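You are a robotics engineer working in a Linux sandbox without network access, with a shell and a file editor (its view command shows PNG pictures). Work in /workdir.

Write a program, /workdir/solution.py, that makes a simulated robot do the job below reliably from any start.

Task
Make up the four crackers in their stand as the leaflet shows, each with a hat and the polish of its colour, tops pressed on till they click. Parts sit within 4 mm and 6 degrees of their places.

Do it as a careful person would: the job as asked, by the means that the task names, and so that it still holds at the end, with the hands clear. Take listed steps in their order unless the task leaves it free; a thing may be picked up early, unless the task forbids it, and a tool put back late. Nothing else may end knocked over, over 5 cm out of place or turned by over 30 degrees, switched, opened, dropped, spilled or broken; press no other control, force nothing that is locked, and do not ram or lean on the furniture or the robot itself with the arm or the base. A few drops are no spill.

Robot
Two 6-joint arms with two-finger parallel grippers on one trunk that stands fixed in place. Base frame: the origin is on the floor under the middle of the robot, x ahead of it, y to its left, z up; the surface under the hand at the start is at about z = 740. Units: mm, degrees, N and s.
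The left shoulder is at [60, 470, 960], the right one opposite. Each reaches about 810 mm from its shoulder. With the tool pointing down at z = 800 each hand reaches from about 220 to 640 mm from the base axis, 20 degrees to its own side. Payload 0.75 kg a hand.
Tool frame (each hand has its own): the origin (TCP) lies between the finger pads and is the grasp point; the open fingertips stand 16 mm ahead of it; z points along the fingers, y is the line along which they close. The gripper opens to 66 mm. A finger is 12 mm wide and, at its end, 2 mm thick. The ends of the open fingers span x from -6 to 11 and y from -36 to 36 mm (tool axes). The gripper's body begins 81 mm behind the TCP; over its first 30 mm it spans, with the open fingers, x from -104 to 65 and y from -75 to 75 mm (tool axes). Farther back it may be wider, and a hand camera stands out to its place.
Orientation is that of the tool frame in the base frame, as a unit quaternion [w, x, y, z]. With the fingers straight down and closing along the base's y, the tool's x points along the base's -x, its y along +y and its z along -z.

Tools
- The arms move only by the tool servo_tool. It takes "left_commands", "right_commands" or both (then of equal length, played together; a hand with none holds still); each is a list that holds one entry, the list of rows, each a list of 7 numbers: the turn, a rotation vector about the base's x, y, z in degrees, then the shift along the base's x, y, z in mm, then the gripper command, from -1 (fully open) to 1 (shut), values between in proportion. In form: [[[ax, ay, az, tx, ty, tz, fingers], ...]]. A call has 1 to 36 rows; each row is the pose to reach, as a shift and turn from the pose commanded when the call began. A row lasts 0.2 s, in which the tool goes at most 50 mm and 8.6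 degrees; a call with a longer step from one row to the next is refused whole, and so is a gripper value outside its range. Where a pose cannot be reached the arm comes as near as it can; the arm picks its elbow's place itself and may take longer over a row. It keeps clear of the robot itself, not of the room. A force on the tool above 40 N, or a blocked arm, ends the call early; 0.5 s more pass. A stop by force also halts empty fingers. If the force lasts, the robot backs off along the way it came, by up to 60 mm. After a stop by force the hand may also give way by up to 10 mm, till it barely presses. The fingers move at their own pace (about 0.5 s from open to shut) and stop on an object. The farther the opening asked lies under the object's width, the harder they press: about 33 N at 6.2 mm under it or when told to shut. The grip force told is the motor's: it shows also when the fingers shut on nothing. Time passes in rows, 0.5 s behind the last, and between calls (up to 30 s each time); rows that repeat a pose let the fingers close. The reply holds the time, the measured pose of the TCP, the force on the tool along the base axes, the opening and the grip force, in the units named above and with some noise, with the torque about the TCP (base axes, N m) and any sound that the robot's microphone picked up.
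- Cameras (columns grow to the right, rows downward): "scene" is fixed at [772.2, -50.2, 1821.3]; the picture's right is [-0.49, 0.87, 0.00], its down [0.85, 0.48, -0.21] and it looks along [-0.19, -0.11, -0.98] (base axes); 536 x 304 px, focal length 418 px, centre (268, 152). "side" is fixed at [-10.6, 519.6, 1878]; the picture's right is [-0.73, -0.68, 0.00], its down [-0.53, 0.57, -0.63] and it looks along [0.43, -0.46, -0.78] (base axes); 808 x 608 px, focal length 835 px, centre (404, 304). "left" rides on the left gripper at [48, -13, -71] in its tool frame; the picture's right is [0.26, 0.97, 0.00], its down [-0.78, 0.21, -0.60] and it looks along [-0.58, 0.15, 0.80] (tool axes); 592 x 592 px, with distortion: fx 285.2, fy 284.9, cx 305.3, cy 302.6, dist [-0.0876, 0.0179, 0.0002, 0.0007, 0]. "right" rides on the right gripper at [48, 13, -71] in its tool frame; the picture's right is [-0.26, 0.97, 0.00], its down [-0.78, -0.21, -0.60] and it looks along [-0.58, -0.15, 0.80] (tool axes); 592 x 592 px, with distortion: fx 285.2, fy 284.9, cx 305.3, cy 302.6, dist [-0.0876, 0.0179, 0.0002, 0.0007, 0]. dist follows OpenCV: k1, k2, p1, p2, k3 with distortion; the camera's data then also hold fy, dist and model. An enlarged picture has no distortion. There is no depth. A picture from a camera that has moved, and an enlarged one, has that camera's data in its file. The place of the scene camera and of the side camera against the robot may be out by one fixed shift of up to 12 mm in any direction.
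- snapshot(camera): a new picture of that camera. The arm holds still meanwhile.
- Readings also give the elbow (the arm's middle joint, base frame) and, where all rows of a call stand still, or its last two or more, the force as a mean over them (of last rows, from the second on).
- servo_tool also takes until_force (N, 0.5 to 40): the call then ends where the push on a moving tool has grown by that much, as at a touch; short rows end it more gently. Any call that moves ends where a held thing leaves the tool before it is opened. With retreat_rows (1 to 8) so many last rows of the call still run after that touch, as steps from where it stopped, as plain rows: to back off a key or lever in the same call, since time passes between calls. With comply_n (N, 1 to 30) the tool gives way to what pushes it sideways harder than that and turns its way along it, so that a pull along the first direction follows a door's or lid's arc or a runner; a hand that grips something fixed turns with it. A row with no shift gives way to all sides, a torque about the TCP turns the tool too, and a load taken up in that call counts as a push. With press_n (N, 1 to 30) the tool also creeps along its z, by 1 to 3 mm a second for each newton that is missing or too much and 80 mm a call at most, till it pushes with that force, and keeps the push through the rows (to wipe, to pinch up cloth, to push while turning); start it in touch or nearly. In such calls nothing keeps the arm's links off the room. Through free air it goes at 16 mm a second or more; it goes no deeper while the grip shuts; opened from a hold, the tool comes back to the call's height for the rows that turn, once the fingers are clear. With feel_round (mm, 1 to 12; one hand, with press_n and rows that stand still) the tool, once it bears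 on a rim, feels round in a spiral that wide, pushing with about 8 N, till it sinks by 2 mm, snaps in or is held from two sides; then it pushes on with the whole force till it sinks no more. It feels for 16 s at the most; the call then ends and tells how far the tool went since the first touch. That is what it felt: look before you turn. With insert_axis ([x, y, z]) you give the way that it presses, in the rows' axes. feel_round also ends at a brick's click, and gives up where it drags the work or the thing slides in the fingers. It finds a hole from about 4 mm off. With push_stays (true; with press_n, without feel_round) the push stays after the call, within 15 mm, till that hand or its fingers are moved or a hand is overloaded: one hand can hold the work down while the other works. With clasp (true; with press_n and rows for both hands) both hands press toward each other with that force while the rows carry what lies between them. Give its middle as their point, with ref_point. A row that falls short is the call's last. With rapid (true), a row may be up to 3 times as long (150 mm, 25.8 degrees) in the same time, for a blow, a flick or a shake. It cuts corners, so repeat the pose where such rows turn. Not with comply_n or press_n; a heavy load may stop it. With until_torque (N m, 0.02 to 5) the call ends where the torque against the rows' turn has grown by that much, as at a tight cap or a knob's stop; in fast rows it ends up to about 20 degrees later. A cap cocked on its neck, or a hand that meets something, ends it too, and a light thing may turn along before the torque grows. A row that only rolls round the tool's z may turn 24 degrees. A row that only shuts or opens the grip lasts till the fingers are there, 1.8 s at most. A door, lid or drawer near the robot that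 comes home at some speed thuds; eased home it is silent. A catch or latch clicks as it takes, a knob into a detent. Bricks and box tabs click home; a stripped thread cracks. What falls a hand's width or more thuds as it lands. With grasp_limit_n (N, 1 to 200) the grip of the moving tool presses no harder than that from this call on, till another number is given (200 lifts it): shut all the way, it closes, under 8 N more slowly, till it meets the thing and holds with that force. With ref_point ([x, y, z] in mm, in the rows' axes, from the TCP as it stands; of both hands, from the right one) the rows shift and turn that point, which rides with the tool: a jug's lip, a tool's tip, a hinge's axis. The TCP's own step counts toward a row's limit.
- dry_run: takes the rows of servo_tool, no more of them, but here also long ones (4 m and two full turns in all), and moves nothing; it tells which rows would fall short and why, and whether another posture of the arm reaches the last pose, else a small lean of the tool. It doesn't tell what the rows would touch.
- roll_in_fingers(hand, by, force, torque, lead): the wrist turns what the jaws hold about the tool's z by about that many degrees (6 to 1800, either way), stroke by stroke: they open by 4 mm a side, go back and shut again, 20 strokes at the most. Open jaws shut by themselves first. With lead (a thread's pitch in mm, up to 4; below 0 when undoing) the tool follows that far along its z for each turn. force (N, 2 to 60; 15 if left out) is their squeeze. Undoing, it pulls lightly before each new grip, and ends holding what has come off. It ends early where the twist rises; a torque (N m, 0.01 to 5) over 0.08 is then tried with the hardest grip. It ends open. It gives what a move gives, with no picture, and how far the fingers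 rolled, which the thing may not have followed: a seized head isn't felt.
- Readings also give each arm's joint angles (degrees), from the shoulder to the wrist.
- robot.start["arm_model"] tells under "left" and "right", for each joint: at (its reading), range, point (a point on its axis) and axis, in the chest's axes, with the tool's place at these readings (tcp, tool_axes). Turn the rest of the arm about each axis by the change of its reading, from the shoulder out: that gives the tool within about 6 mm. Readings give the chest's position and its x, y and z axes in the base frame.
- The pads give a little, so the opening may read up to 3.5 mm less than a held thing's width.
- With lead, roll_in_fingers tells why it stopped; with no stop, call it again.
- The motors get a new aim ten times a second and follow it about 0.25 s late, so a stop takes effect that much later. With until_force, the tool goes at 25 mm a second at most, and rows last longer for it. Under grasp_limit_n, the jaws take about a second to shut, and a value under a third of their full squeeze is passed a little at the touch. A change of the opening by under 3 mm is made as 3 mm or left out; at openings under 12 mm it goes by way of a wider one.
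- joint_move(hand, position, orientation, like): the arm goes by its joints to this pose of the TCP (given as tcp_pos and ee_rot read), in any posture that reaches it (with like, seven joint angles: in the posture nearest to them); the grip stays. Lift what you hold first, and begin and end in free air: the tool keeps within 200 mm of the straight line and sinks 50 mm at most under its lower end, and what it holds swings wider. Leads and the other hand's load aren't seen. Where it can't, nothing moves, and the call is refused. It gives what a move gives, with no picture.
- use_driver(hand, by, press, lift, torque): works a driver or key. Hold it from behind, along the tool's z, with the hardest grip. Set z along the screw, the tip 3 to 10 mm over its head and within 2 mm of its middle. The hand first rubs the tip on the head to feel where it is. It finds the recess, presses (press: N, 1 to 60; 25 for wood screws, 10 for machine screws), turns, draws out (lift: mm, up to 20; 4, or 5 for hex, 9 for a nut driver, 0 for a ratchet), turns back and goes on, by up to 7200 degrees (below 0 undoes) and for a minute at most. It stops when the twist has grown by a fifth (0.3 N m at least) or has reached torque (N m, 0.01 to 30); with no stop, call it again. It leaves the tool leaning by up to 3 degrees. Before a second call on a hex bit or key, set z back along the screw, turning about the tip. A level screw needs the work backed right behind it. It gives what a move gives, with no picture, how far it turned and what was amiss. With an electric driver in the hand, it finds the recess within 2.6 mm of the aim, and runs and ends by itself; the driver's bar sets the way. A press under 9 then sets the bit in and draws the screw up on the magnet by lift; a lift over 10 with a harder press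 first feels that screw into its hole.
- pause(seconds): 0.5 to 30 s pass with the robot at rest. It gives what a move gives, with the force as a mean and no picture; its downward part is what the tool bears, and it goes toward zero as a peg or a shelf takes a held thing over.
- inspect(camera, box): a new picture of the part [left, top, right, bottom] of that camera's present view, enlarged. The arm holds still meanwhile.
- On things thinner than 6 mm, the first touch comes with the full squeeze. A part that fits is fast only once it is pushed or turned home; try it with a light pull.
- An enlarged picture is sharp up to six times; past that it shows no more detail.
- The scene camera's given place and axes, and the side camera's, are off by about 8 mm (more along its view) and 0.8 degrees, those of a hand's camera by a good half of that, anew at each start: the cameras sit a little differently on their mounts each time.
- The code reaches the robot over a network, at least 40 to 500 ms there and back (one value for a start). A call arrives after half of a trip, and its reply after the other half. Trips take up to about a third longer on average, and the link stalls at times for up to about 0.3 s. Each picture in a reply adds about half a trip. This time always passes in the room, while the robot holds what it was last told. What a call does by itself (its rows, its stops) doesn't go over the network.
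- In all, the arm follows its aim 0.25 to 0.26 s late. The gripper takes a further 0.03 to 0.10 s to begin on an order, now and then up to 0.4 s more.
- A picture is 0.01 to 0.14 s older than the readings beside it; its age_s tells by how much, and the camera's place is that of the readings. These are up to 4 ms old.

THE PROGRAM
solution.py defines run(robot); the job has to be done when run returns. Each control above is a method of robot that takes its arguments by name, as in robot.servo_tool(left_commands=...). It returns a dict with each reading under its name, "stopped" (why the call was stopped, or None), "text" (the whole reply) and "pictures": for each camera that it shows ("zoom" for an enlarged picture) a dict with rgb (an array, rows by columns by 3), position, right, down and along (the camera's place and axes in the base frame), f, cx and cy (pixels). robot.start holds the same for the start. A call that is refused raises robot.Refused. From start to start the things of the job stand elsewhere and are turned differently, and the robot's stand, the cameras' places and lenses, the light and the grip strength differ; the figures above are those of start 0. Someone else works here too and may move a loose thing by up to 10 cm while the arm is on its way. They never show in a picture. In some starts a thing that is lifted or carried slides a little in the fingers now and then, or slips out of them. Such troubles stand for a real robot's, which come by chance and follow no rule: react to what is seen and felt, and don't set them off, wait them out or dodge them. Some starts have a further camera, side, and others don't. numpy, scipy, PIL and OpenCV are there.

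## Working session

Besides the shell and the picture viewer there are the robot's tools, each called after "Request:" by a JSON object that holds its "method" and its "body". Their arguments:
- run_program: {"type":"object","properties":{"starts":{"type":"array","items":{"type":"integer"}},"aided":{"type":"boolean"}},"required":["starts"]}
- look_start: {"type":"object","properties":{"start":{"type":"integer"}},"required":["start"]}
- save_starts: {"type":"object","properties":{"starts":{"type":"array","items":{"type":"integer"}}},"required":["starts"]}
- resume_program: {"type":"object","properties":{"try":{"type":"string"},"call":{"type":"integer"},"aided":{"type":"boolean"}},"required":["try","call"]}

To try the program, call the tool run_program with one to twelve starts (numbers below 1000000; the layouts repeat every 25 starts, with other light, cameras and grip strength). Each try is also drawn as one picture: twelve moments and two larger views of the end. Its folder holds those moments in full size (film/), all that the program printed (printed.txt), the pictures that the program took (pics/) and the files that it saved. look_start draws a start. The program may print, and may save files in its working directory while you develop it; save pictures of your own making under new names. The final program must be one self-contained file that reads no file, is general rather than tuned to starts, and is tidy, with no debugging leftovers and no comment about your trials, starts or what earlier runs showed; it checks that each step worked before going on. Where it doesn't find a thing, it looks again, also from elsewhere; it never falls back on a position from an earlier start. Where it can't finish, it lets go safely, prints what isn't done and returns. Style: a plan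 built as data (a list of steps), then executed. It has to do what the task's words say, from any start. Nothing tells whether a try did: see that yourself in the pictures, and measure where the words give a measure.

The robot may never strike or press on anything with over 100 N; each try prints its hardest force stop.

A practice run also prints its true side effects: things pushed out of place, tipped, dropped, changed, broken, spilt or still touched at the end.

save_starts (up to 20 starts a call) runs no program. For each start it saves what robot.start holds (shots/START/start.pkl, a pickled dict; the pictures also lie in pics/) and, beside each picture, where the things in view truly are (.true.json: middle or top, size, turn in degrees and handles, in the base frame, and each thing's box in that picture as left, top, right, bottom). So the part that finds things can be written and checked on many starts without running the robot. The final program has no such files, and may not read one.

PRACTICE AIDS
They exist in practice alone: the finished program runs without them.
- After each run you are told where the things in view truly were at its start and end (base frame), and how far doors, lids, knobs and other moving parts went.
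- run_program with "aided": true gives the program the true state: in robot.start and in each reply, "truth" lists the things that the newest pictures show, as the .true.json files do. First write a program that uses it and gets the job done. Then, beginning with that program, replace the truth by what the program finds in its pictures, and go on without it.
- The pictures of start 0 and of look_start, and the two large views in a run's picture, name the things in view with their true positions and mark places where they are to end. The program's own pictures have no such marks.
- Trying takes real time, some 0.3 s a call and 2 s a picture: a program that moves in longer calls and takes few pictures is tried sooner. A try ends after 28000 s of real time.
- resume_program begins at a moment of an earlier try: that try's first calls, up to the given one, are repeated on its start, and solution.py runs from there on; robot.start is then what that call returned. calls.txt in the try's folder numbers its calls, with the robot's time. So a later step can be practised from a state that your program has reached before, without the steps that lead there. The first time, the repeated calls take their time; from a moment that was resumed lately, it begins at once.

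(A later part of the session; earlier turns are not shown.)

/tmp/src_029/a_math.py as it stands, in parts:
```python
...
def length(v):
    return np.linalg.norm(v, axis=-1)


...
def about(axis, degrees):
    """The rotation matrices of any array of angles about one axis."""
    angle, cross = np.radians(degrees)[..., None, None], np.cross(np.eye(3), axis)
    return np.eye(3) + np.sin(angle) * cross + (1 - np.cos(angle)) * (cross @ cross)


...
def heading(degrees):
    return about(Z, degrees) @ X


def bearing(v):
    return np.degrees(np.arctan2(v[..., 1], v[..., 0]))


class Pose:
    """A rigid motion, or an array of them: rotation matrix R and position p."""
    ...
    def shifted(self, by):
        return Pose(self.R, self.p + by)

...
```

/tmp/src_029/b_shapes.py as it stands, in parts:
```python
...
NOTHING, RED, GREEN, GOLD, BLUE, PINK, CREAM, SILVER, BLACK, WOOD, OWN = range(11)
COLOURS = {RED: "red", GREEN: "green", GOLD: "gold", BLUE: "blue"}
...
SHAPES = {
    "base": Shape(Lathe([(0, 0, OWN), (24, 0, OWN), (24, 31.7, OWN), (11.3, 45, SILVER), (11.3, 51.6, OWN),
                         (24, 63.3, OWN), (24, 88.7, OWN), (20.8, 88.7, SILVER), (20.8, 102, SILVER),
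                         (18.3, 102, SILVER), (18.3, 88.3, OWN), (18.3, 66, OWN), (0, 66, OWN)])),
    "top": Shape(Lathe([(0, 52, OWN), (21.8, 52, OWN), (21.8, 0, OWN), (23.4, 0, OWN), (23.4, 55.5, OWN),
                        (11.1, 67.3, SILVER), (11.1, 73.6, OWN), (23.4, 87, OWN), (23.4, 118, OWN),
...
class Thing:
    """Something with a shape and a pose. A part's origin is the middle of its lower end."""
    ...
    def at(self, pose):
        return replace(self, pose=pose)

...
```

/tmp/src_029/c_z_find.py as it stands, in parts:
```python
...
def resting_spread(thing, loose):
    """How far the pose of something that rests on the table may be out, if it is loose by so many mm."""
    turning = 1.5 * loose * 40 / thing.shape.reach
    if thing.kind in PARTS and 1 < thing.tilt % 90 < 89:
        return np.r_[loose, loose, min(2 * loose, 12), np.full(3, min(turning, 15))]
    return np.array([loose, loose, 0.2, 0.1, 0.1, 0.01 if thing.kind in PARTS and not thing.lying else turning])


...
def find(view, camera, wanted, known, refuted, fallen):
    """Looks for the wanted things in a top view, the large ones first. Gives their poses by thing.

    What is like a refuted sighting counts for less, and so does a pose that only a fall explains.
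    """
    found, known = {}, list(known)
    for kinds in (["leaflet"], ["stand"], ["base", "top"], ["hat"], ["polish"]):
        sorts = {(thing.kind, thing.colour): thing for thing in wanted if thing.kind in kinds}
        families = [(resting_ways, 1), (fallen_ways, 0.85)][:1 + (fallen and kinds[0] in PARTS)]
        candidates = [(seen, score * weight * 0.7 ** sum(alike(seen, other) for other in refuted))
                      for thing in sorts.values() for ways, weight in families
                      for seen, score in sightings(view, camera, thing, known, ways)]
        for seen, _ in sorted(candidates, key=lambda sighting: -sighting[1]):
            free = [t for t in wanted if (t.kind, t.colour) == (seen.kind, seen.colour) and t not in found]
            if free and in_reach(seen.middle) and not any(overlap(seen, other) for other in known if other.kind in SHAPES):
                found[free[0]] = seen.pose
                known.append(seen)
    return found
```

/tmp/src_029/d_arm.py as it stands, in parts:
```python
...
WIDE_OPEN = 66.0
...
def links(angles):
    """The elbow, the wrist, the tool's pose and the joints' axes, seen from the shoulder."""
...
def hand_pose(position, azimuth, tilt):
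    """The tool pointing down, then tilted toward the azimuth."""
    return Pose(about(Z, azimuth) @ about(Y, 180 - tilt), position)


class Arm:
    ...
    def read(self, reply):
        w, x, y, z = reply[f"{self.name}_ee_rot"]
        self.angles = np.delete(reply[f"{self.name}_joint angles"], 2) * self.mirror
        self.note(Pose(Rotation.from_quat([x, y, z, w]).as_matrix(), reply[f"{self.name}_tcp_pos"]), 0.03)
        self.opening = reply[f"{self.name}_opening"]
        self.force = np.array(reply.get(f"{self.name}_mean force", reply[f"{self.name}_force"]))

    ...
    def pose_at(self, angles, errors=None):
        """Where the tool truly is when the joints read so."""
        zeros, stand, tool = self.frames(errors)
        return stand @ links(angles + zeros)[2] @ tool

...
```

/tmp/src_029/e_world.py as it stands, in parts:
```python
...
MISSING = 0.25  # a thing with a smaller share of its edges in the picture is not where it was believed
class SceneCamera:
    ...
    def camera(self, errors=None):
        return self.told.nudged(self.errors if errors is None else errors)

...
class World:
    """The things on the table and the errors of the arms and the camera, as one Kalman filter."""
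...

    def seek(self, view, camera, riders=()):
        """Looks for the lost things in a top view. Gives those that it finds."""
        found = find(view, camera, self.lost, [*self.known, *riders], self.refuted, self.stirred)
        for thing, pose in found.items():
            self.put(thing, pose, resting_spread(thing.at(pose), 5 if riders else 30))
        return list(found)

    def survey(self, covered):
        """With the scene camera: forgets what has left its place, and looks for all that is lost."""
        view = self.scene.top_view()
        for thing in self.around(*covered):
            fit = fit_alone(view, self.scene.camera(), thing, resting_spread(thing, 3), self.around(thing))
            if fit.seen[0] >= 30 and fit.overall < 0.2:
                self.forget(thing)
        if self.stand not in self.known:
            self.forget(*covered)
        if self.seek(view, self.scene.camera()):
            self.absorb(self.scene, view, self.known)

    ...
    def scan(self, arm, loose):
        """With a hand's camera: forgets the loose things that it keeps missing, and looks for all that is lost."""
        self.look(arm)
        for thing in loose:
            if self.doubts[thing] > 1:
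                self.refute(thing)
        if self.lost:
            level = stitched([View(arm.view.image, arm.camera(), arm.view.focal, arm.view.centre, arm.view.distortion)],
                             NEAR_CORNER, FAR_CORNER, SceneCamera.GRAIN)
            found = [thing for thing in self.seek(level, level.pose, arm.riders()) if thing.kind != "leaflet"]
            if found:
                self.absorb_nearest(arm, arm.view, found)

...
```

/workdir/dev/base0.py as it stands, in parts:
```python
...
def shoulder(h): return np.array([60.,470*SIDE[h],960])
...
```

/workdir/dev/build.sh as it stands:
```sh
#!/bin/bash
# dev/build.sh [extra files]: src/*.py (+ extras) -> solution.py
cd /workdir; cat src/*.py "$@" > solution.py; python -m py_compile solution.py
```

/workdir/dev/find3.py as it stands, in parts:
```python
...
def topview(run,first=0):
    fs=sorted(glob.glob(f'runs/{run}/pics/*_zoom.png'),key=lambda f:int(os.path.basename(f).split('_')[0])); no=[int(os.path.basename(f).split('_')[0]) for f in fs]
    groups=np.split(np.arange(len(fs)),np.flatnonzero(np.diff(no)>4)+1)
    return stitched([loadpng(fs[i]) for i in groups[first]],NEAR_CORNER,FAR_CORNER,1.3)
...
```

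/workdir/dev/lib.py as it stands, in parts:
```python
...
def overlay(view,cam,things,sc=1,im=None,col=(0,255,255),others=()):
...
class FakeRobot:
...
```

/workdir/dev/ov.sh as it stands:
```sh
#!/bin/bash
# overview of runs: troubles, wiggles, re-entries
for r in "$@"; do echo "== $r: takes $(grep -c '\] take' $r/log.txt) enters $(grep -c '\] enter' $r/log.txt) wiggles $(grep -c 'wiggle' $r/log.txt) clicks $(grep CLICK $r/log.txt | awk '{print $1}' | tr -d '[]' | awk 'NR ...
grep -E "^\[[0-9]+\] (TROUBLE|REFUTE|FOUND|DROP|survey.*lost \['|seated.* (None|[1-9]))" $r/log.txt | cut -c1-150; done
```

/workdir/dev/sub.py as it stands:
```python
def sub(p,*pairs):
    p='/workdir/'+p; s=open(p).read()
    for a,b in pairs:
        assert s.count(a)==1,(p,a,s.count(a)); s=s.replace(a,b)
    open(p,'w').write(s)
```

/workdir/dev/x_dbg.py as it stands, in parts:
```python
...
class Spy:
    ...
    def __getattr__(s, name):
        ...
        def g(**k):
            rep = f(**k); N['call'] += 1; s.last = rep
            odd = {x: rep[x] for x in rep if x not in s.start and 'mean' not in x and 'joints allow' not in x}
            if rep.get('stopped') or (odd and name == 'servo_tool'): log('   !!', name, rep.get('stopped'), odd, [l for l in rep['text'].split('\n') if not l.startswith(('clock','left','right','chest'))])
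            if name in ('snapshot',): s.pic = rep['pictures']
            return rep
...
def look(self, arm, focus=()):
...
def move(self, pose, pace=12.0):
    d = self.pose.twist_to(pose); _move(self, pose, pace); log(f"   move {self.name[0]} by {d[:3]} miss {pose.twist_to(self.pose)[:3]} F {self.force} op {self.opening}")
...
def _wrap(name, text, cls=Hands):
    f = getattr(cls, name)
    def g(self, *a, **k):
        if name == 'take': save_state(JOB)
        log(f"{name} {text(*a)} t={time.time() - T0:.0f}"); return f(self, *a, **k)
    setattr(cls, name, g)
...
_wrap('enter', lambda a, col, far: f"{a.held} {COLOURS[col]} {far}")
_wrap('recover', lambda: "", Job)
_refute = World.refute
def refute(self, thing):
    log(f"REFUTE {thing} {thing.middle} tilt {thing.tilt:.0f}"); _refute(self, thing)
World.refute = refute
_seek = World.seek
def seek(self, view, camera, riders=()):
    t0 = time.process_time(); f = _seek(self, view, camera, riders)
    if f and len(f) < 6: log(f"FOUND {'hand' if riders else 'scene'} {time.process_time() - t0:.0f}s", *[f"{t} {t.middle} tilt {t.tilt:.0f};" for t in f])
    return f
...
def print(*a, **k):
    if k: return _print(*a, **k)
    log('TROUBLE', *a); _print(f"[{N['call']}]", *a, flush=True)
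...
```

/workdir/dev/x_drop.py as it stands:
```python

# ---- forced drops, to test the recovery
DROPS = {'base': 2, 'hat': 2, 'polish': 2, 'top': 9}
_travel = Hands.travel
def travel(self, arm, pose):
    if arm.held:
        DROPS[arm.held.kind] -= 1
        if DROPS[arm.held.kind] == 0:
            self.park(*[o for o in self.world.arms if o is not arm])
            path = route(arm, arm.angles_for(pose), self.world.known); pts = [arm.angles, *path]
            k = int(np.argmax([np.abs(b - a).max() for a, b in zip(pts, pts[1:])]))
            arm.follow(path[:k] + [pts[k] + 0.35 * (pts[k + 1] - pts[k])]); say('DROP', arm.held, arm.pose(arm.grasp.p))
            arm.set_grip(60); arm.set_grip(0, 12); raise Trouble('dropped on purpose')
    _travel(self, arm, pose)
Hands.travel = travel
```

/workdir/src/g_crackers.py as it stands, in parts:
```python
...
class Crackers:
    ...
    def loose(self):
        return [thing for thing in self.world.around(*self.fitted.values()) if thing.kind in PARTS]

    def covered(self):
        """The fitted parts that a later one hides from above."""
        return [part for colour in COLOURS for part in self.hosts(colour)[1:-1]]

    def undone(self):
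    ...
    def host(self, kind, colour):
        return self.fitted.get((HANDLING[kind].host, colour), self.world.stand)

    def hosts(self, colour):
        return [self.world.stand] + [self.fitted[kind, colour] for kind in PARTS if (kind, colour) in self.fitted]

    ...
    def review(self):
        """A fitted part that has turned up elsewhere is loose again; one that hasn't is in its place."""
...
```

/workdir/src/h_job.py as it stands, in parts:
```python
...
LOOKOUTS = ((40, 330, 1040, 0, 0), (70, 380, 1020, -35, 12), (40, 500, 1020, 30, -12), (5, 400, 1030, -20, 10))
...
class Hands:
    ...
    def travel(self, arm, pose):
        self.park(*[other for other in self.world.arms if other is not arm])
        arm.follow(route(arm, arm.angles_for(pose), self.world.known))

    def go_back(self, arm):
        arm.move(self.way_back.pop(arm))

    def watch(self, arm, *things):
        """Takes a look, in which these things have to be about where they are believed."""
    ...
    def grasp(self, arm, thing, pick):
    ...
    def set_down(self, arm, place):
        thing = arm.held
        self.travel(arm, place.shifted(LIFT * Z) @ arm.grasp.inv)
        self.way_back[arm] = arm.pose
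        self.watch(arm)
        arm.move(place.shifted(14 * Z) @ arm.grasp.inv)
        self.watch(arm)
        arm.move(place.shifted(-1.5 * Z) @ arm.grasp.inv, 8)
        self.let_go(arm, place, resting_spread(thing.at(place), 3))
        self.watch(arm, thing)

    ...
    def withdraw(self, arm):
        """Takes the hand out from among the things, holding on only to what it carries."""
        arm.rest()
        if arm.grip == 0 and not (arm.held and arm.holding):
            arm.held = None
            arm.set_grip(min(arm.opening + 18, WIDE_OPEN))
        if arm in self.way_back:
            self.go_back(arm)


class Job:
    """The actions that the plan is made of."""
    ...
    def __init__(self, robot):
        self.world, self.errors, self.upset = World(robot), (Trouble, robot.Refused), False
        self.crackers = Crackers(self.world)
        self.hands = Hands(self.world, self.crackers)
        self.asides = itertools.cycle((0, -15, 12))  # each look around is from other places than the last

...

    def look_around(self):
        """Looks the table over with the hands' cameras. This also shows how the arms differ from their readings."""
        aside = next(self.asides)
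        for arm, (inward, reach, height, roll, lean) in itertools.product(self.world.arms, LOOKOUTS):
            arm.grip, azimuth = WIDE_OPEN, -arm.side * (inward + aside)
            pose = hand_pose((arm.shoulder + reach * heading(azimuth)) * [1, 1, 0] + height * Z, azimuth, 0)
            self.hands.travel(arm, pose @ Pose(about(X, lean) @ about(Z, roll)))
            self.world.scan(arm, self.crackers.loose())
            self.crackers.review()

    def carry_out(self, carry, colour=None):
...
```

```bash
cd /workdir; dev/ov.sh runs/030* | cut -c1-110 | grep -v "on purpose"; awk -F'[][]' '$2>=578 && $2<=665' runs/030_start118/log.txt | grep -v "look" | cut -c1-170
```

```text
== runs/030_start112: takes 21 enters 18 wiggles 2 clicks 4 [771] END t=1585
[70] DROP red base [ 0.4  1.3 50.6]
[89] survey 2s lost ['red base']
[168] DROP blue base [ 1.2  2.4 57.2]
[186] survey 1s lost ['blue base']
[239] DROP the hat [-0.6 -0.7 64.6]
[257] survey 1s lost ['the hat']
[311] DROP the hat [ 1.4  0.1 61.4]
[329] survey 1s lost ['the hat']
[383] DROP red polish [-1.2 -0.6 73.1]
[401] survey 1s lost ['red polish']
[452] TROUBLE fit the polish of the blue cracker: the right arm was stopped: stopped in row 6 (right hand): th
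[468] FOUND scene 1s blue polish [450.8 102.2 773. ] tilt 0;
[496] DROP blue polish [ 0.9  2.5 76.3]
[514] survey 1s lost ['blue polish']
[572] DROP red top [-0.5  3.1 61.4]
[580] TROUBLE fit the top of the red cracker: the left arm was stopped: stopped in row 7 (left hand): the held
[595] FOUND scene 6s red top [631.7 219.2 763.4] tilt 90;
[691] TROUBLE fit the top of the blue cracker: blue top lies so in the fingers that it cannot be put there
== runs/030_start118: takes 22 enters 17 wiggles 2 clicks 4 [789] END t=1635
[77] DROP green base [ 0.7 -0.8 55.3]
[95] survey 1s lost ['green base']
[167] DROP blue base [ 0.8  0.4 56.1]
[185] survey 1s lost ['blue base']
[240] DROP the hat [ 0.7 -1.7 64.8]
[258] survey 1s lost ['the hat']
[279] REFUTE the hat [ 398.2 -114.8  763.9] tilt 0
[279] TROUBLE fit the hat of the gold cracker: the hat is not where it was
[294] FOUND scene 1s the hat [ 478.4 -110.2  764. ] tilt 0;
[345] DROP the hat [-0.4  0.3 63.3]
[363] survey 1s lost ['the hat']
[414] DROP green polish [-0.5 -2.  75. ]
[432] survey 1s lost ['green polish']
[483] DROP blue polish [-2.8  0.  74.5]
[501] survey 1s lost ['blue polish']
[578] DROP green top [-0.7  0.7 63.7]
[595] FOUND scene 3s green polish [ 268.6 -826.3  771.1] tilt 134;
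[595] survey 4s lost ['gold polish', 'blue polish']
[596] TROUBLE fit the top of the green cracker: the right arm was stopped: stopped in row 36 (right hand): the
[611] survey 2s lost ['green polish', 'gold polish', 'blue polish']
[617] TROUBLE fit the top of the green cracker: the right arm was stopped: stopped in row 8 (right hand): the 
[633] survey 1s lost ['green polish', 'blue polish']
[639] TROUBLE fit the top of the green cracker: the right arm was stopped: stopped in row 8 (right hand): the 
[656] FOUND scene 4s green top [236.4 -57.6 763.4] tilt 90;
[656] survey 6s lost ['green polish', 'gold polish', 'blue polish']
[742] survey 1s lost ['green polish']
[578]    off top along -0.7 across 0.7 over mouth 50.4 tilt 0.4
[578] DROP green top [-0.7  0.7 63.7]
[579]    grip 60 200 -> 59.9 ff 0.1
[580]    grip 0 12 -> 46.2 ff 11.2
[580] TROUBLE fit the top of the green cracker: dropped on purpose
[580] recover  t=1148
[582]    step [0. 0. 0. 0. 0. 0.] by [0. 0. 0.] miss [-0.1  0.1 -0. ] dq miss [-0.03  0.    0.    0.06  0.   -0.01] F [ 0.7 -0.1  0.2]
[584]    step [0. 0. 0. 0. 0. 0.] by [0. 0. 0.] miss [-0.3 -0.1 -0.1] dq miss [ 0.   -0.01 -0.03  0.29 -0.   -0.4 ] F [-0.1  0.6  2. ]
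[585]    move r by [ 0.8 -0.4  1.7] miss [-0.7 -0.3 -1.5] F [ 2.5  3.5 -1.4] op 46.2
[585]    route r 0.5s [ 48.  24.  96. -85.  35.  98.] [-50. -45. 120.   0.  65.   0.]
[595] FOUND scene 3s green polish [ 268.6 -826.3  771.1] tilt 134;
[595] survey 4s lost ['gold polish', 'blue polish']
[595] set_down [290. -90. 740.] [-0.  0.  1.] t=1186
[595]    route r 0.4s [  38.   21.  110.   52.   85. -142.] [  38.   48.   85.   52.   85. -142.]
[596]    !! servo_tool stopped in row 36 (right hand): the held thing left the tool; the commanded pose is now the measured one {'stopped in row 36 (right hand)': 'the he
[596] TROUBLE fit the top of the green cracker: the right arm was stopped: stopped in row 36 (right hand): the held thing left the tool; the commanded pose is now the mea
[596] recover  t=1199
[598]    step [0. 0. 0. 0. 0. 0.] by [0. 0. 0.] miss [-0.3 -0.5 -0.3] dq miss [-0.04 -0.01  0.01  0.02  0.12 -0.02] F [1.4 0.1 0.1]
[600]    step [0. 0. 0. 0. 0. 0.] by [0. 0. 0.] miss [0.1 0.1 0. ] dq miss [-0.    0.   -0.01  0.03 -0.03  0.13] F [ 1.5 -0.6  2.3]
[600]    route r 0.4s [  38.   20.  110.   53.   85. -141.] [-50. -45. 120.   0.  65.   0.]
[611] survey 2s lost ['green polish', 'gold polish', 'blue polish']
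[611] set_down [290. -90. 740.] [-0.  0.  1.] t=1218
[611]    route r 0.4s [  38.   21.  110.   52.   85. -142.] [  38.   48.   85.   52.   85. -142.]
[615]    move r by [  0.7   0.6 -26.9] miss [ 4.1  2.8 24.5] F [ -5.9 -13.2  30.1] op 39.4
[617]    !! servo_tool stopped in row 8 (right hand): the force on the tool passed its limit at 41 N (the readings are from after the stop); the commanded pose is now the
[617] TROUBLE fit the top of the green cracker: the right arm was stopped: stopped in row 8 (right hand): the force on the tool passed its limit at 41 N (the readings are
[617] recover  t=1254
[619]    step [0. 0. 0. 0. 0. 0.] by [0. 0. 0.] miss [0.2 0.2 0.1] dq miss [-0.09 -0.06  0.05  0.09 -0.11 -0.03] F [ 1.3 -0.3 -0.6]
[621]    step [0. 0. 0. 0. 0. 0.] by [0. 0. 0.] miss [0.3 0.9 0.7] dq miss [-0.02  0.   -0.01  0.28  0.02 -0.24] F [0.7 0.4 0.1]
[622]    !! servo_tool None {'stops so far': '1, the hardest at 41 N'} ['stops so far: 1, the hardest at 41 N']
[622]    move r by [-8.7 -9.  -1.1] miss [1.4 0.8 0.8] F [4.9 3.7 0.1] op 38.1
[622]    route r 0.4s [  38.   20.  110.   52.   85. -142.] [-50. -45. 120.   0.  65.   0.]
[623]    !! servo_tool None {'stops so far': '1, the hardest at 41 N'} ['stops so far: 1, the hardest at 41 N']
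[624]    !! servo_tool None {'stops so far': '1, the hardest at 41 N'} ['stops so far: 1, the hardest at 41 N']
[633] survey 1s lost ['green polish', 'blue polish']
[633] set_down [290. -90. 740.] [-0.  0.  1.] t=1274
[633]    route r 0.4s [  38.   17.   95.   52.   85. -142.] [  38.   48.   85.   52.   85. -142.]
[634]    !! servo_tool None {'stops so far': '1, the hardest at 41 N'} ['stops so far: 1, the hardest at 41 N']
[635]    !! servo_tool None {'stops so far': '1, the hardest at 41 N'} ['stops so far: 1, the hardest at 41 N']
[637]    !! servo_tool None {'stops so far': '1, the hardest at 41 N'} ['stops so far: 1, the hardest at 41 N']
[637]    move r by [ -5.3  -4.5 -27.2] miss [ 1.5  7.  23.9] F [-2.8 -5.  29.5] op 35.4
[639]    !! servo_tool stopped in row 8 (right hand): the force on the tool passed its limit at 45 N (the readings are from after the stop); the commanded pose is now the
[639] TROUBLE fit the top of the green cracker: the right arm was stopped: stopped in row 8 (right hand): the force on the tool passed its limit at 45 N (the readings are
[639] recover  t=1307
[641]    step [0. 0. 0. 0. 0. 0.] by [0. 0. 0.] miss [ 0.1 -0.   0.1] dq miss [-0.05 -0.   -0.01  0.03  0.   -0.01] F [ 0.1  0.4 -0.1]
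[643]    step [0. 0. 0. 0. 0. 0.] by [0. 0. 0.] miss [0.1 0.1 0.1] dq miss [-0.01 -0.01 -0.01  0.03 -0.02  0.09] F [-2.6 -2.4 -0.3]
[644]    !! servo_tool None {'stops so far': '2, the hardest at 45 N'} ['stops so far: 2, the hardest at 45 N']
[644]    grip 18.0 200 -> 18.1 ff 0.0
[645]    !! servo_tool None {'stops so far': '2, the hardest at 45 N'} ['stops so far: 2, the hardest at 45 N']
[645]    move r by [ 4.4 -4.6  4.4] miss [-2.1 -0.8 -4.1] F [ 2.6  3.6 -2.4] op 18.1
[645]    route r 0.1s [  38.   26.  109.   53.   85. -141.] [-50. -45. 120.   0.  65.   0.]
[646]    !! servo_tool None {'stops so far': '2, the hardest at 45 N'} ['stops so far: 2, the hardest at 45 N']
[647]    !! servo_tool None {'stops so far': '2, the hardest at 45 N'} ['stops so far: 2, the hardest at 45 N']
[656] FOUND scene 4s green top [236.4 -57.6 763.4] tilt 90;
[656] survey 6s lost ['green polish', 'gold polish', 'blue polish']
[656]    route l 0.2s [-52.  -4.  99.   2.  87.   1.]
[657]    !! servo_tool None {'stops so far': '2, the hardest at 45 N'} ['stops so far: 2, the hardest at 45 N']
[658]    route l 0.2s [-75.   5.  92. -10.  86. -26.]
[659]    !! servo_tool None {'stops so far': '2, the hardest at 45 N'} ['stops so far: 2, the hardest at 45 N']
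[660]    route l 0.2s [-57.  33.  51.  14.  99.  28.]
[661]    !! servo_tool None {'stops so far': '2, the hardest at 45 N'} ['stops so far: 2, the hardest at 45 N']
[662]    route l 0.2s [-13.  10.  83.  -8.  89. -14.]
[663]    !! servo_tool None {'stops so far': '2, the hardest at 45 N'} ['stops so far: 2, the hardest at 45 N']
[664]    route l 0.2s [ 50. -45. 120.   0.  65.   0.]
[665]    !! servo_tool None {'stops so far': '2, the hardest at 45 N'} ['stops so far: 2, the hardest at 45 N']
[665]    route r 0.2s [ 54.  -6. 100.  -3.  84.  -4.]
```

```bash
cd /workdir; cat > /tmp/e.py <<'EOF'
from sub import sub
sub('src/g_crackers.py',
('''        """The fitted parts that a later one hides from above."""
        return [part for colour in COLOURS for part in self.hosts(colour)[1:-1]]
''','''        """The fitted parts that hardly show from above, being under a later one or deep in their host."""
        return [part for (kind, colour), part in self.fitted.items() if kind == "polish" or part is not self.hosts(colour)[-1]]
'''))
sub('src/h_job.py',
('''        self.watch(arm)
        arm.move(place.shifted(14 * Z) @ arm.grasp.inv)
        self.watch(arm)
        arm.move(place.shifted(-1.5 * Z) @ arm.grasp.inv, 8)
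        self.let_go''','''        for height in (14, -1.5):
            self.watch(arm)
            arm.move(place.shifted(height * Z) @ arm.grasp.inv, 8)
            if arm.pose(arm.grasp.p)[2] > place.p[2] + height + 8:  # it has met something early
                break
        self.let_go'''),
('''        if arm in self.way_back:
            self.go_back(arm)
''','''        if arm in self.way_back:
            self.go_back(arm)
        if arm.held:
            self.watch(arm)
'''),
('''    def look_around(self):
        """Looks the table over with the hands' cameras. This also shows how the arms differ from their readings."""
        aside = next(self.asides)
        for arm, (inward, reach, height, roll, lean) in itertools.product(self.world.arms, LOOKOUTS):
            arm.grip, azimuth = WIDE_OPEN, -arm.side * (inward + aside)
            pose = hand_pose((arm.shoulder + reach * heading(azimuth)) * [1, 1, 0] + height * Z, azimuth, 0)
            self.hands.travel(arm, pose @ Pose(about(X, lean) @ about(Z, roll)))
            self.world.scan(arm, self.crackers.loose())
            self.crackers.review()
''','''    def tour(self):
        """Looks the table over with the hands' cameras. This also shows how the arms differ from their readings."""
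        aside = next(self.asides)
        for arm, (inward, *lookout) in itertools.product(self.world.arms, LOOKOUTS):
            self.hands.hover(arm, -arm.side * (inward + aside), *lookout)
            self.world.scan(arm, self.crackers.loose())
            self.crackers.review()

    def look_around(self):
        """A tour, a look at each part that it has not borne out, and another tour if something is lost then."""
        self.tour()
        for thing in self.crackers.loose():
            if self.world.doubts[thing]:
                arm = min(self.world.arms, key=lambda arm: length(thing.middle - arm.shoulder))
                way = thing.middle - arm.shoulder
                self.hands.hover(arm, bearing(way), np.clip(length(way[:2]), 300, 500), 1020)
                if self.world.look(arm, [thing]).get(thing, 1) < MISSING:
                    self.world.refute(thing)
        if self.world.lost:
            self.tour()
'''),
('''    def go_back(self, arm):''','''    def hover(self, arm, azimuth, reach, height, roll=0, lean=0):
        """Holds the open hand over the table, at this bearing and reach from the shoulder."""
        pose = hand_pose((arm.shoulder + reach * heading(azimuth)) * [1, 1, 0] + height * Z, azimuth, 0)
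        arm.grip = WIDE_OPEN
        self.travel(arm, pose @ Pose(about(X, lean) @ about(Z, roll)))

    def go_back(self, arm):'''),
("# each look around is from other places than the last","# each tour is by other places than the last"))
sub('dev/x_dbg.py',("if rep.get('stopped') or (odd and name == 'servo_tool')","odd.pop('stops so far', 0)\n            if rep.get('stopped') or (odd and name == 'servo_tool')"),
("_wrap('recover', lambda: \"\", Job)","_wrap('recover', lambda: \"\", Job)\n_wrap('tour', lambda: str([str(t) for t in JOB.world.lost]), Job)\n_wrap('hover', lambda a, az, r, h, *o: '' if o else f'CHECK {az:.0f} {r:.0f} ' + str([str(t) for t in JOB.crackers.loose() if JOB.world.doubts[t]]))\n_wrap('look_into', lambda t, c: str(t))"))
sub('dev/ov.sh',("TROUBLE|","TROUBLE|hover CHECK|look_into|"))
EOF
PYTHONPATH=dev python /tmp/e.py; cat > /tmp/t.py <<'EOF'
__name__='x'
exec(open('/workdir/dev/find3.py').read())
v=topview('030_start118',8); cv2.imwrite('/tmp/a.png',overlay(v,v.pose,[Thing('polish',GREEN,Pose(p=[268,-826,740]))],1))
EOF
python /tmp/t.py
```

```text
(no output)
```

View /tmp/a.png

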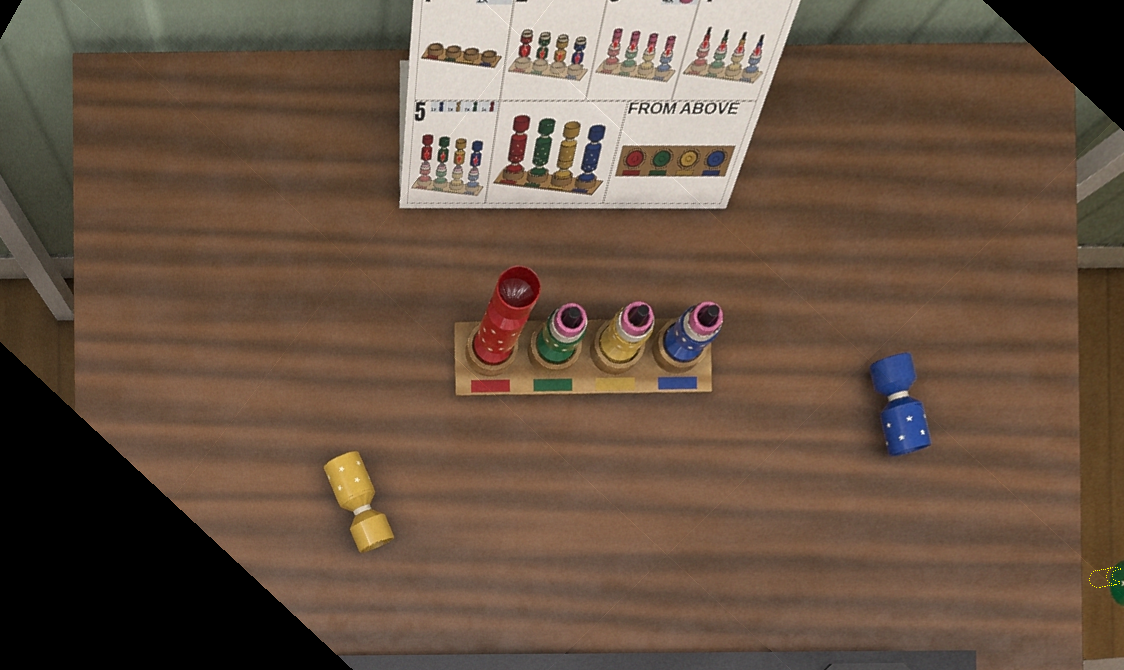

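```bash
cd /workdir; cat > /tmp/e.py <<'EOF'
from sub import sub
sub('src/e_world.py',
('''    def seek(self, view, camera, riders=()):
        """Looks for the lost things in a top view. Gives those that it finds."""
''','''    def seek(self, view, camera, loose):
        """Looks for the lost things in a top view that places them within so many mm. Gives those that it finds."""
        riders = [rider for arm in self.arms for rider in arm.riders()]
'''),
("resting_spread(thing.at(pose), 5 if riders else 30)","resting_spread(thing.at(pose), loose)"),
("if self.seek(view, self.scene.camera()):","if self.seek(view, self.scene.camera(), 30):"),
("self.seek(level, level.pose, arm.riders())","self.seek(level, level.pose, 5)"))
sub('src/c_z_find.py',("for other in known if other.kind in SHAPES)","for other in known if other.kind in SHAPES)"))
sub('dev/x_dbg.py',("def seek(self, view, camera, riders=()):","def seek(self, view, camera, loose):"),("_seek(self, view, camera, riders)","_seek(self, view, camera, loose)"),("'hand' if riders else","'hand' if loose < 9 else"))
EOF
PYTHONPATH=dev python /tmp/e.py; sed -n '/^def trace/,/^def distance/p' src/b_shapes.py | head -20; python - <<'EOF'
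exec(open('/workdir/dev/lib.py').read())
w=World(FakeRobot(0))
for a in w.arms: print(a.pose_at(a.parked).p, a.pose_at(a.parked).axis, links(a.parked)[0]+a.shoulder, links(a.parked)[1]+a.shoulder)
EOF
```

```text
def trace(things, eye, rays):
    """How far each ray goes till it meets one of the things, and the material there."""
    far, seen = np.full(len(rays), np.inf), np.full(len(rays), NOTHING)
    for thing in things:
        local_eye, local_rays = thing.pose.inv(eye), rays @ thing.pose.R
        for solid in thing.shape.solids:
            low, high = solid.corners.min(0), solid.corners.max(0)
            offset = (low + high) / 2 - local_eye
            near = np.flatnonzero(offset @ offset - (local_rays @ offset) ** 2 < (high - low) @ (high - low) / 4)
            if len(near):
                t, material = solid.trace(local_eye, local_rays[near])
                first = t < far[near]
                far[near[first]] = t[first]
                seen[near[first]] = np.where(material == OWN, thing.colour, material)[first]
    return far, seen


def distance(thing, points):
[ 219.49  660.07 1138.91] [ 0.41  0.49 -0.77] [ -49.29  339.75 1214.24] [ 136.98  561.74 1291.89]
[ 219.49 -660.07 1138.91] [ 0.41 -0.49 -0.77] [ -49.29 -339.75 1214.24] [ 136.98 -561.74 1291.89]
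```

```bash
cd /workdir; sed -i "s/^DROPS = .*/DROPS = {'base': 3, 'hat': 3, 'polish': 3, 'top': 3}/" dev/x_drop.py; dev/build.sh dev/x_dbg.py dev/x_drop.py
```

```text
(no output)
```

Request:
{"method": "run_program", "body": {"starts": [104,133,141,146]}}

```text
start 104: the program ran to its end; ended at 2255 s after 1058 calls; force stops 0; side effects: none; picture: runs/031_start104/film.png
truly, at the start (base frame, mm): cracker stand middle [599.0, -62.0, 757.0], turned -122.0 degrees; red cracker base middle [461.0, -466.0, 791.0], turned 90.0 degrees; rolled paper hat middle [278.0, -32.0, 764.0], turned -140.0 degrees; red nail polish middle [318.0, -91.0, 773.0], turned -124.0 degrees; green cracker base middle [512.0, 232.0, 791.0], turned -78.0 degrees; rolled paper hat middle [342.0, -40.0, 764.0], turned 82.0 degrees; green nail polish middle [290.0, -277.0, 773.0], turned 84.0 degrees; gold cracker base middle [553.0, -273.0, 791.0], turned -177.0 degrees; rolled paper hat middle [429.0, -393.0, 764.0], turned -41.0 degrees; gold nail polish middle [375.0, -91.0, 773.0], turned 67.0 degrees; blue cracker base middle [385.0, 216.0, 791.0], turned -167.0 degrees; rolled paper hat middle [564.0, -355.0, 764.0], turned -106.0 degrees; blue nail polish middle [522.0, 164.0, 773.0], turned 124.0 degrees; red cracker top middle [619.0, 300.0, 764.0], turned -120.0 degrees; green cracker top middle [351.0, -167.0, 764.0], turned 157.0 degrees; gold cracker top middle [475.0, 329.0, 764.0], turned -14.0 degrees
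truly, at the end (base frame, mm): cracker stand middle [599.0, -62.0, 757.0], turned -122.0 degrees; red cracker base middle [669.0, 35.0, 799.0], turned -2.0 degrees; rolled paper hat middle [585.0, -101.0, 838.0], turned 112.0 degrees; red nail polish middle [670.0, 37.0, 847.0], turned -84.0 degrees; green cracker base middle [626.0, -32.0, 799.0], turned -119.0 degrees; rolled paper hat middle [670.0, 36.0, 838.0], turned -165.0 degrees; green nail polish middle [626.0, -33.0, 847.0], turned -19.0 degrees; gold cracker base middle [584.0, -101.0, 799.0], turned 126.0 degrees; rolled paper hat middle [540.0, -170.0, 838.0], turned 120.0 degrees; gold nail polish middle [586.0, -101.0, 847.0], turned 8.0 degrees; blue cracker base middle [541.0, -169.0, 799.0], turned 112.0 degrees; rolled paper hat middle [627.0, -32.0, 838.0], turned -133.0 degrees; blue nail polish middle [539.0, -171.0, 847.0], turned 71.0 degrees; red cracker top middle [669.0, 35.0, 895.0], turned -19.0 degrees; green cracker top middle [626.0, -32.0, 895.0], turned -175.0 degrees; gold cracker top middle [584.0, -101.0, 895.0], turned 151.0 degrees
[79] DROP green base [568.  254.4 894.2]
[81] fit the base of the green cracker: dropped on purpose
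[259] DROP the hat [ 524.3 -302.3  913.9]
[261] fit the hat of the gold cracker: dropped on purpose
[396] DROP gold polish [455.2 -63.5 881.7]
[398] fit the polish of the gold cracker: dropped on purpose
[438] fit the polish of the gold cracker: gold polish lies so in the fingers that it cannot be put there
[486] fit the polish of the gold cracker: gold polish lies so in the fingers that it cannot be put there
[536] fit the polish of the gold cracker: gold polish lies so in the fingers that it cannot be put there
[584] fit the polish of the gold cracker: gold polish lies so in the fingers that it cannot be put there
[634] fit the polish of the gold cracker: gold polish lies so in the fingers that it cannot be put there
[683] fit the polish of the gold cracker: gold polish lies so in the fingers that it cannot be put there
[733] fit the polish of the gold cracker: gold polish lies so in the fingers that it cannot be put there
[888] DROP blue top [ 447.5 -262.1  909.1]
[890] fit the top of the blue cracker: dropped on purpose
[963] click the top of the gold cracker: gold polish lies so in the fingers that it cannot be put there

start 133: the program ran to its end; ended at 1520 s after 779 calls; force stops 0; side effects: none; picture: runs/031_start133/film.png
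truly, at the start (base frame, mm): cracker stand middle [565.0, -194.0, 757.0], turned -89.0 degrees; red cracker base middle [289.0, -276.0, 791.0], turned -146.0 degrees; rolled paper hat middle [461.0, -207.0, 764.0], turned 91.0 degrees; red nail polish middle [304.0, 129.0, 773.0], turned 120.0 degrees; green cracker base middle [384.0, -99.0, 791.0], turned 86.0 degrees; rolled paper hat middle [425.0, 105.0, 764.0], turned 138.0 degrees; green nail polish middle [379.0, -172.0, 773.0], turned -167.0 degrees; gold cracker base middle [456.0, -322.0, 791.0], turned -123.0 degrees; rolled paper hat middle [658.0, -68.0, 764.0], turned 17.0 degrees; gold nail polish middle [691.0, -255.0, 773.0], turned -105.0 degrees; blue cracker base middle [561.0, 75.0, 791.0], turned -45.0 degrees; rolled paper hat middle [512.0, -452.0, 764.0], turned -63.0 degrees; blue nail polish middle [345.0, -393.0, 773.0], turned -33.0 degrees; red cracker top middle [463.0, -12.0, 764.0], turned -115.0 degrees; green cracker top middle [251.0, -391.0, 764.0], turned 118.0 degrees; gold cracker top middle [600.0, 204.0, 764.0], turned -68.0 degrees
truly, at the end (base frame, mm): cracker stand middle [564.0, -198.0, 757.0], turned -89.0 degrees; red cracker base middle [569.0, -79.0, 799.0], turned 126.0 degrees; rolled paper hat middle [572.0, -157.0, 838.0], turned 90.0 degrees; red nail polish middle [569.0, -79.0, 847.0], turned 103.0 degrees; green cracker base middle [571.0, -157.0, 799.0], turned 105.0 degrees; rolled paper hat middle [569.0, -79.0, 838.0], turned 98.0 degrees; green nail polish middle [571.0, -157.0, 847.0], turned -169.0 degrees; gold cracker base middle [572.0, -237.0, 799.0], turned -103.0 degrees; rolled paper hat middle [572.0, -237.0, 838.0], turned -162.0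 degrees; gold nail polish middle [573.0, -237.0, 847.0], turned -23.0 degrees; blue cracker base middle [572.0, -318.0, 799.0], turned -50.0 degrees; rolled paper hat middle [572.0, -318.0, 838.0], turned -4.0 degrees; blue nail polish middle [570.0, -317.0, 847.0], turned -120.0 degrees; red cracker top middle [569.0, -79.0, 895.0], turned 163.0 degrees; green cracker top middle [571.0, -157.0, 895.0], turned 99.0 degrees; gold cracker top middle [572.0, -237.0, 895.0], turned -43.0 degrees
[104] DROP gold base [ 494.1 -296.3  920.3]
[106] fit the base of the gold cracker: dropped on purpose
[147] fit the base of the gold cracker: the right arm has no free way
[170] fit the base of the gold cracker: gold base is not where it was
[302] DROP the hat [ 586.2 -351.8  938. ]
[304] fit the hat of the green cracker: dropped on purpose
[457] DROP gold polish [ 643.3 -233.4  899.6]
[459] fit the polish of the gold cracker: dropped on purpose
[538] fit the polish of the blue cracker: blue polish does not show in its place
[614] DROP green top [ 568.5 -149.8  911.8]
[616] fit the top of the green cracker: dropped on purpose
[622] fit the top of the green cracker: the right arm was stopped: stopped in row 8 (right hand): the held thing left the tool; the commanded pose is now the measured one

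start 141: the program ran to its end; ended at 1675 s after 911 calls; force stops 0; side effects: none; picture: runs/031_start141/film.png
truly, at the start (base frame, mm): cracker stand middle [568.0, -160.0, 757.0], turned -89.0 degrees; red cracker base middle [252.0, -371.0, 791.0], turned -114.0 degrees; rolled paper hat middle [206.0, 32.0, 764.0], turned -57.0 degrees; red nail polish middle [356.0, -76.0, 773.0], turned -93.0 degrees; green cracker base middle [428.0, -103.0, 791.0], turned -86.0 degrees; rolled paper hat middle [415.0, -28.0, 764.0], turned -33.0 degrees; green nail polish middle [290.0, 4.0, 773.0], turned 148.0 degrees; gold cracker base middle [651.0, -383.0, 791.0], turned -124.0 degrees; rolled paper hat middle [569.0, -530.0, 764.0], turned 99.0 degrees; gold nail polish middle [668.0, -149.0, 773.0], turned -159.0 degrees; blue cracker base middle [669.0, 24.0, 791.0], turned 134.0 degrees; rolled paper hat middle [347.0, -305.0, 764.0], turned 83.0 degrees; blue nail polish middle [662.0, -282.0, 773.0], turned -60.0 degrees; red cracker top middle [441.0, 96.0, 764.0], turned 126.0 degrees; green cracker top middle [447.0, -190.0, 764.0], turned -25.0 degrees; gold cracker top middle [589.0, 197.0, 764.0], turned -73.0 degrees
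truly, at the end (base frame, mm): cracker stand middle [568.0, -160.0, 757.0], turned -89.0 degrees; red cracker base middle [573.0, -40.0, 799.0], turned 8.0 degrees; rolled paper hat middle [575.0, -201.0, 838.0], turned 114.0 degrees; red nail polish middle [574.0, -39.0, 847.0], turned -69.0 degrees; green cracker base middle [574.0, -120.0, 799.0], turned -70.0 degrees; rolled paper hat middle [573.0, -40.0, 838.0], turned -120.0 degrees; green nail polish middle [575.0, -118.0, 847.0], turned 139.0 degrees; gold cracker base middle [576.0, -200.0, 799.0], turned 118.0 degrees; rolled paper hat middle [575.0, -119.0, 838.0], turned 64.0 degrees; gold nail polish middle [574.0, -202.0, 847.0], turned -104.0 degrees; blue cracker base middle [578.0, -281.0, 799.0], turned 168.0 degrees; rolled paper hat middle [578.0, -280.0, 838.0], turned -155.0 degrees; blue nail polish middle [578.0, -278.0, 847.0], turned -148.0 degrees; red cracker top middle [573.0, -40.0, 895.0], turned 95.0 degrees; green cracker top middle [574.0, -120.0, 895.0], turned 154.0 degrees; gold cracker top middle [576.0, -200.0, 895.0], turned 135.0 degrees
[109] DROP gold base [ 662.2 -299.1  912.3]
[111] fit the base of the gold cracker: dropped on purpose
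[265] DROP the hat [ 472.9 -242.   921.9]
[267] fit the hat of the gold cracker: dropped on purpose
[412] DROP green polish [392.6   1.2 881.8]
[414] fit the polish of the green cracker: dropped on purpose
[472] fit the polish of the green cracker: green polish lies so in the fingers that it cannot be put there
[617] DROP green top [ 420.4 -250.   907.1]
[619] fit the top of the green cracker: dropped on purpose
[655] fit the top of the green cracker: green top is not where it was
[693] fit the top of the green cracker: green top is not where it was
[727] fit the top of the green cracker: green top is not where it was

start 146: the program ran to its end; ended at 1401 s after 734 calls; force stops 0; side effects: none; picture: runs/031_start146/film.png
truly, at the start (base frame, mm): cracker stand middle [564.0, -188.0, 757.0], turned -88.0 degrees; red cracker base middle [272.0, -147.0, 791.0], turned -115.0 degrees; rolled paper hat middle [438.0, 111.0, 764.0], turned -81.0 degrees; red nail polish middle [461.0, -24.0, 773.0], turned -25.0 degrees; green cracker base middle [459.0, -150.0, 791.0], turned -148.0 degrees; rolled paper hat middle [343.0, -153.0, 764.0], turned -85.0 degrees; green nail polish middle [577.0, 40.0, 773.0], turned -142.0 degrees; gold cracker base middle [372.0, -233.0, 791.0], turned -135.0 degrees; rolled paper hat middle [306.0, -402.0, 764.0], turned -150.0 degrees; gold nail polish middle [401.0, -37.0, 773.0], turned 63.0 degrees; blue cracker base middle [668.0, -18.0, 791.0], turned -159.0 degrees; rolled paper hat middle [682.0, -272.0, 764.0], turned 106.0 degrees; blue nail polish middle [676.0, -220.0, 773.0], turned -66.0 degrees; red cracker top middle [692.0, 262.0, 764.0], turned 28.0 degrees; green cracker top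 middle [451.0, -350.0, 764.0], turned -68.0 degrees; gold cracker top middle [395.0, 46.0, 764.0], turned 172.0 degrees
truly, at the end (base frame, mm): cracker stand middle [563.0, -189.0, 757.0], turned -88.0 degrees; red cracker base middle [568.0, -69.0, 799.0], turned 160.0 degrees; rolled paper hat middle [571.0, -229.0, 838.0], turned -171.0 degrees; red nail polish middle [567.0, -67.0, 847.0], turned -95.0 degrees; green cracker base middle [569.0, -148.0, 799.0], turned 83.0 degrees; rolled paper hat middle [568.0, -68.0, 838.0], turned -67.0 degrees; green nail polish middle [569.0, -150.0, 847.0], turned 173.0 degrees; gold cracker base middle [571.0, -228.0, 799.0], turned 173.0 degrees; rolled paper hat middle [569.0, -149.0, 838.0], turned -11.0 degrees; gold nail polish middle [570.0, -228.0, 847.0], turned 88.0 degrees; blue cracker base middle [574.0, -308.0, 799.0], turned -110.0 degrees; rolled paper hat middle [574.0, -308.0, 838.0], turned -151.0 degrees; blue nail polish middle [574.0, -309.0, 847.0], turned 84.0 degrees; red cracker top middle [568.0, -69.0, 895.0], turned -171.0 degrees; green cracker top middle [569.0, -148.0, 895.0], turned -107.0 degrees; gold cracker top middle [571.0, -228.0, 895.0], turned 50.0 degrees
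[114] DROP green base [ 482.1 -158.7  880.4]
[116] fit the base of the green cracker: dropped on purpose
[290] DROP the hat [412.7 -46.  880.3]
[292] fit the hat of the green cracker: dropped on purpose
[382] DROP gold polish [376.6 -13.5 885. ]
[384] fit the hat of the blue cracker: dropped on purpose
[616] DROP gold top [525.2 -63.5 988.5]
[618] fit the top of the gold cracker: dropped on purpose
```

```bash
cd /workdir; awk -F'[][]' '$2>=413 && $2<=490' runs/031_start104/log.txt | grep -vE "look . .*jump [^|]*$|route|step" | cut -c1-215 | head -48
```

```text
[413] hover  t=1085
[415] hover  t=1088
[417] hover  t=1092
[419] hover  t=1096
[422] hover  t=1102
[424] hover  t=1106
[426] hover  t=1110
[428] take gold polish [495.4   0.9 751. ] left tilt 83 bite 58 cost 10.4 to [580.2 -94.6 817.6] t=1116
[431]    look l 0.2s jump [ 0.9  0.2 -0. ] gop:62 | gop moved [0.5 1.3 0.2] at [477.8 -27.2 750.8] ax [30.2 48.7]
[432]    move l by [  2.3  -7.8 -25.6] miss [0.7 0.1 0.8] F [-6.2  7.  -0.2] op 33.0
[433]    look l 0.2s jump [ 1.2 -0.5  0.6] gop:58 | gop moved [0.1 1.3 0.5] at [477.8 -27.2 750.8] ax [30.1 48.8]
[434]    move l by [  1.1  -5.6 -28.7] miss [-0.3 -0.5  1. ] F [-7.5  6.8  0.8] op 33.1
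[435]    look l 0.2s jump [0.7 0.1 0.3] gop:54 | gop moved [0.4 0.5 0.2] at [477.9 -27.2 750.8] ax [30.1 48.8]
[436]    grip 0 12 -> 13.5 ff 9.5
[437]    move l by [ 0.  0. 35.] miss [-0.1 -0.3 -2.7] F [-1.4  1.2 -3.2] op 13.5
[438]    look l 0.2s jump [0.5 0.3 0.7] gop:60 | grasp d [ 0.3 -0.4 -2.5 -0.   3.8  0.3] end [478.2 -27.2 786.5]
[438] enter gold polish gold 0 t=1136
[438] TROUBLE fit the polish of the gold cracker: gold polish lies so in the fingers that it cannot be put there
[438] recover  t=1136
[441]    look l 0.2s jump [0.5 0.3 0.1] gop:61 | grasp d [-0.  -0.   0.2 -0.  -0.6  0. ] end [478.8 -28.1 788.3]
[451] survey 1s lost []
[451] set_down [398.  45. 751.] [-1. -0. -0.] t=1155
[454]    look l 0.1s jump [ 0.1  1.  -0. ] gop:59 | grasp d [-0.1 -0.3 -0.7 -0.   1.3 -0.4] end [396.5  47.4 783.8]
[455]    move l by [  1.7  -1.7 -17.6] miss [ 1.1 -0.6 -0.2] F [-2.3  3.6  0.8] op 13.5
[456]    look l 0.1s jump [0.3 0.5 0.2] gop:59 | grasp d [ 0.  -0.1 -0.3  0.   0.3 -0. ] end [399.4  44.9 765.4]
[457]    move l by [ -1.3   0.  -15.5] miss [ 1.9 -2.6  2.2] F [-1.1  3.7  2.3] op 13.5
[458]    grip 33 200 -> 33.4 ff 0.1
[459]    move l by [-2.2 -0.1 57.6] miss [-1.2  0.3 -3.3] F [-0.3  1.2 -2.1] op 33.4
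[460]    look l 0.1s jump [0.  1.1 1.3] gop:77 | gop moved [1.8 3.2 1.4] at [399.8  42.7 750.9] ax [-57.3   0.6]
[460] tour [] t=1175
[460] hover  t=1175
[462] hover  t=1180
[464] hover  t=1183
[466] hover  t=1186
[468] hover  t=1190
[471] hover  t=1195
[473] hover  t=1198
[475] hover  t=1202
[477] take gold polish [366.6  43.5 750.9] right tilt 83 bite 58 cost 4.0 to [579.7 -94.3 817.6] t=1205
[479]    look r 0.1s jump [0.3 0.5 0.8] gop:72 | gop moved [0.  1.1 0.7] at [399.8  42.6 750.9] ax [-57.3   0. ]
[480]    move r by [  3.8  -0.1 -25.3] miss [-0.2 -1.1 -2.1] F [-0.3 -0.8  2. ] op 32.9
[481]    look r 0.1s jump [0.4 0.3 0.3] gop:71 | gop moved [-0.3  0.2  0. ] at [399.8  42.6 750.9] ax [-57.3   0.1]
[482]    move r by [  3.2   0.9 -26. ] miss [ 0.6 -0.5 -0. ] F [-3.3 -5.8  1.7] op 32.9
[483]    look r 0.1s jump [0.5 0.7 0.2] gop:56 | gop moved [-0.4  0.7 -0.2] at [399.9  42.6 750.9] ax [-57.3   0.3]
[484]    grip 0 12 -> 13.5 ff 10.0
[485]    move r by [ 0.  0. 35.] miss [-0.4 -0.9 -4. ] F [ 0.4  1.1 -2.5] op 13.5
[486]    look r 0.1s jump [0.6 0.3 0.8] gop:63 | grasp d [-0.2 -0.7 -1.8 -0.   3.4  0.5] end [399.7  42.7 784.1]
[486] enter gold polish gold 0 t=1221
```

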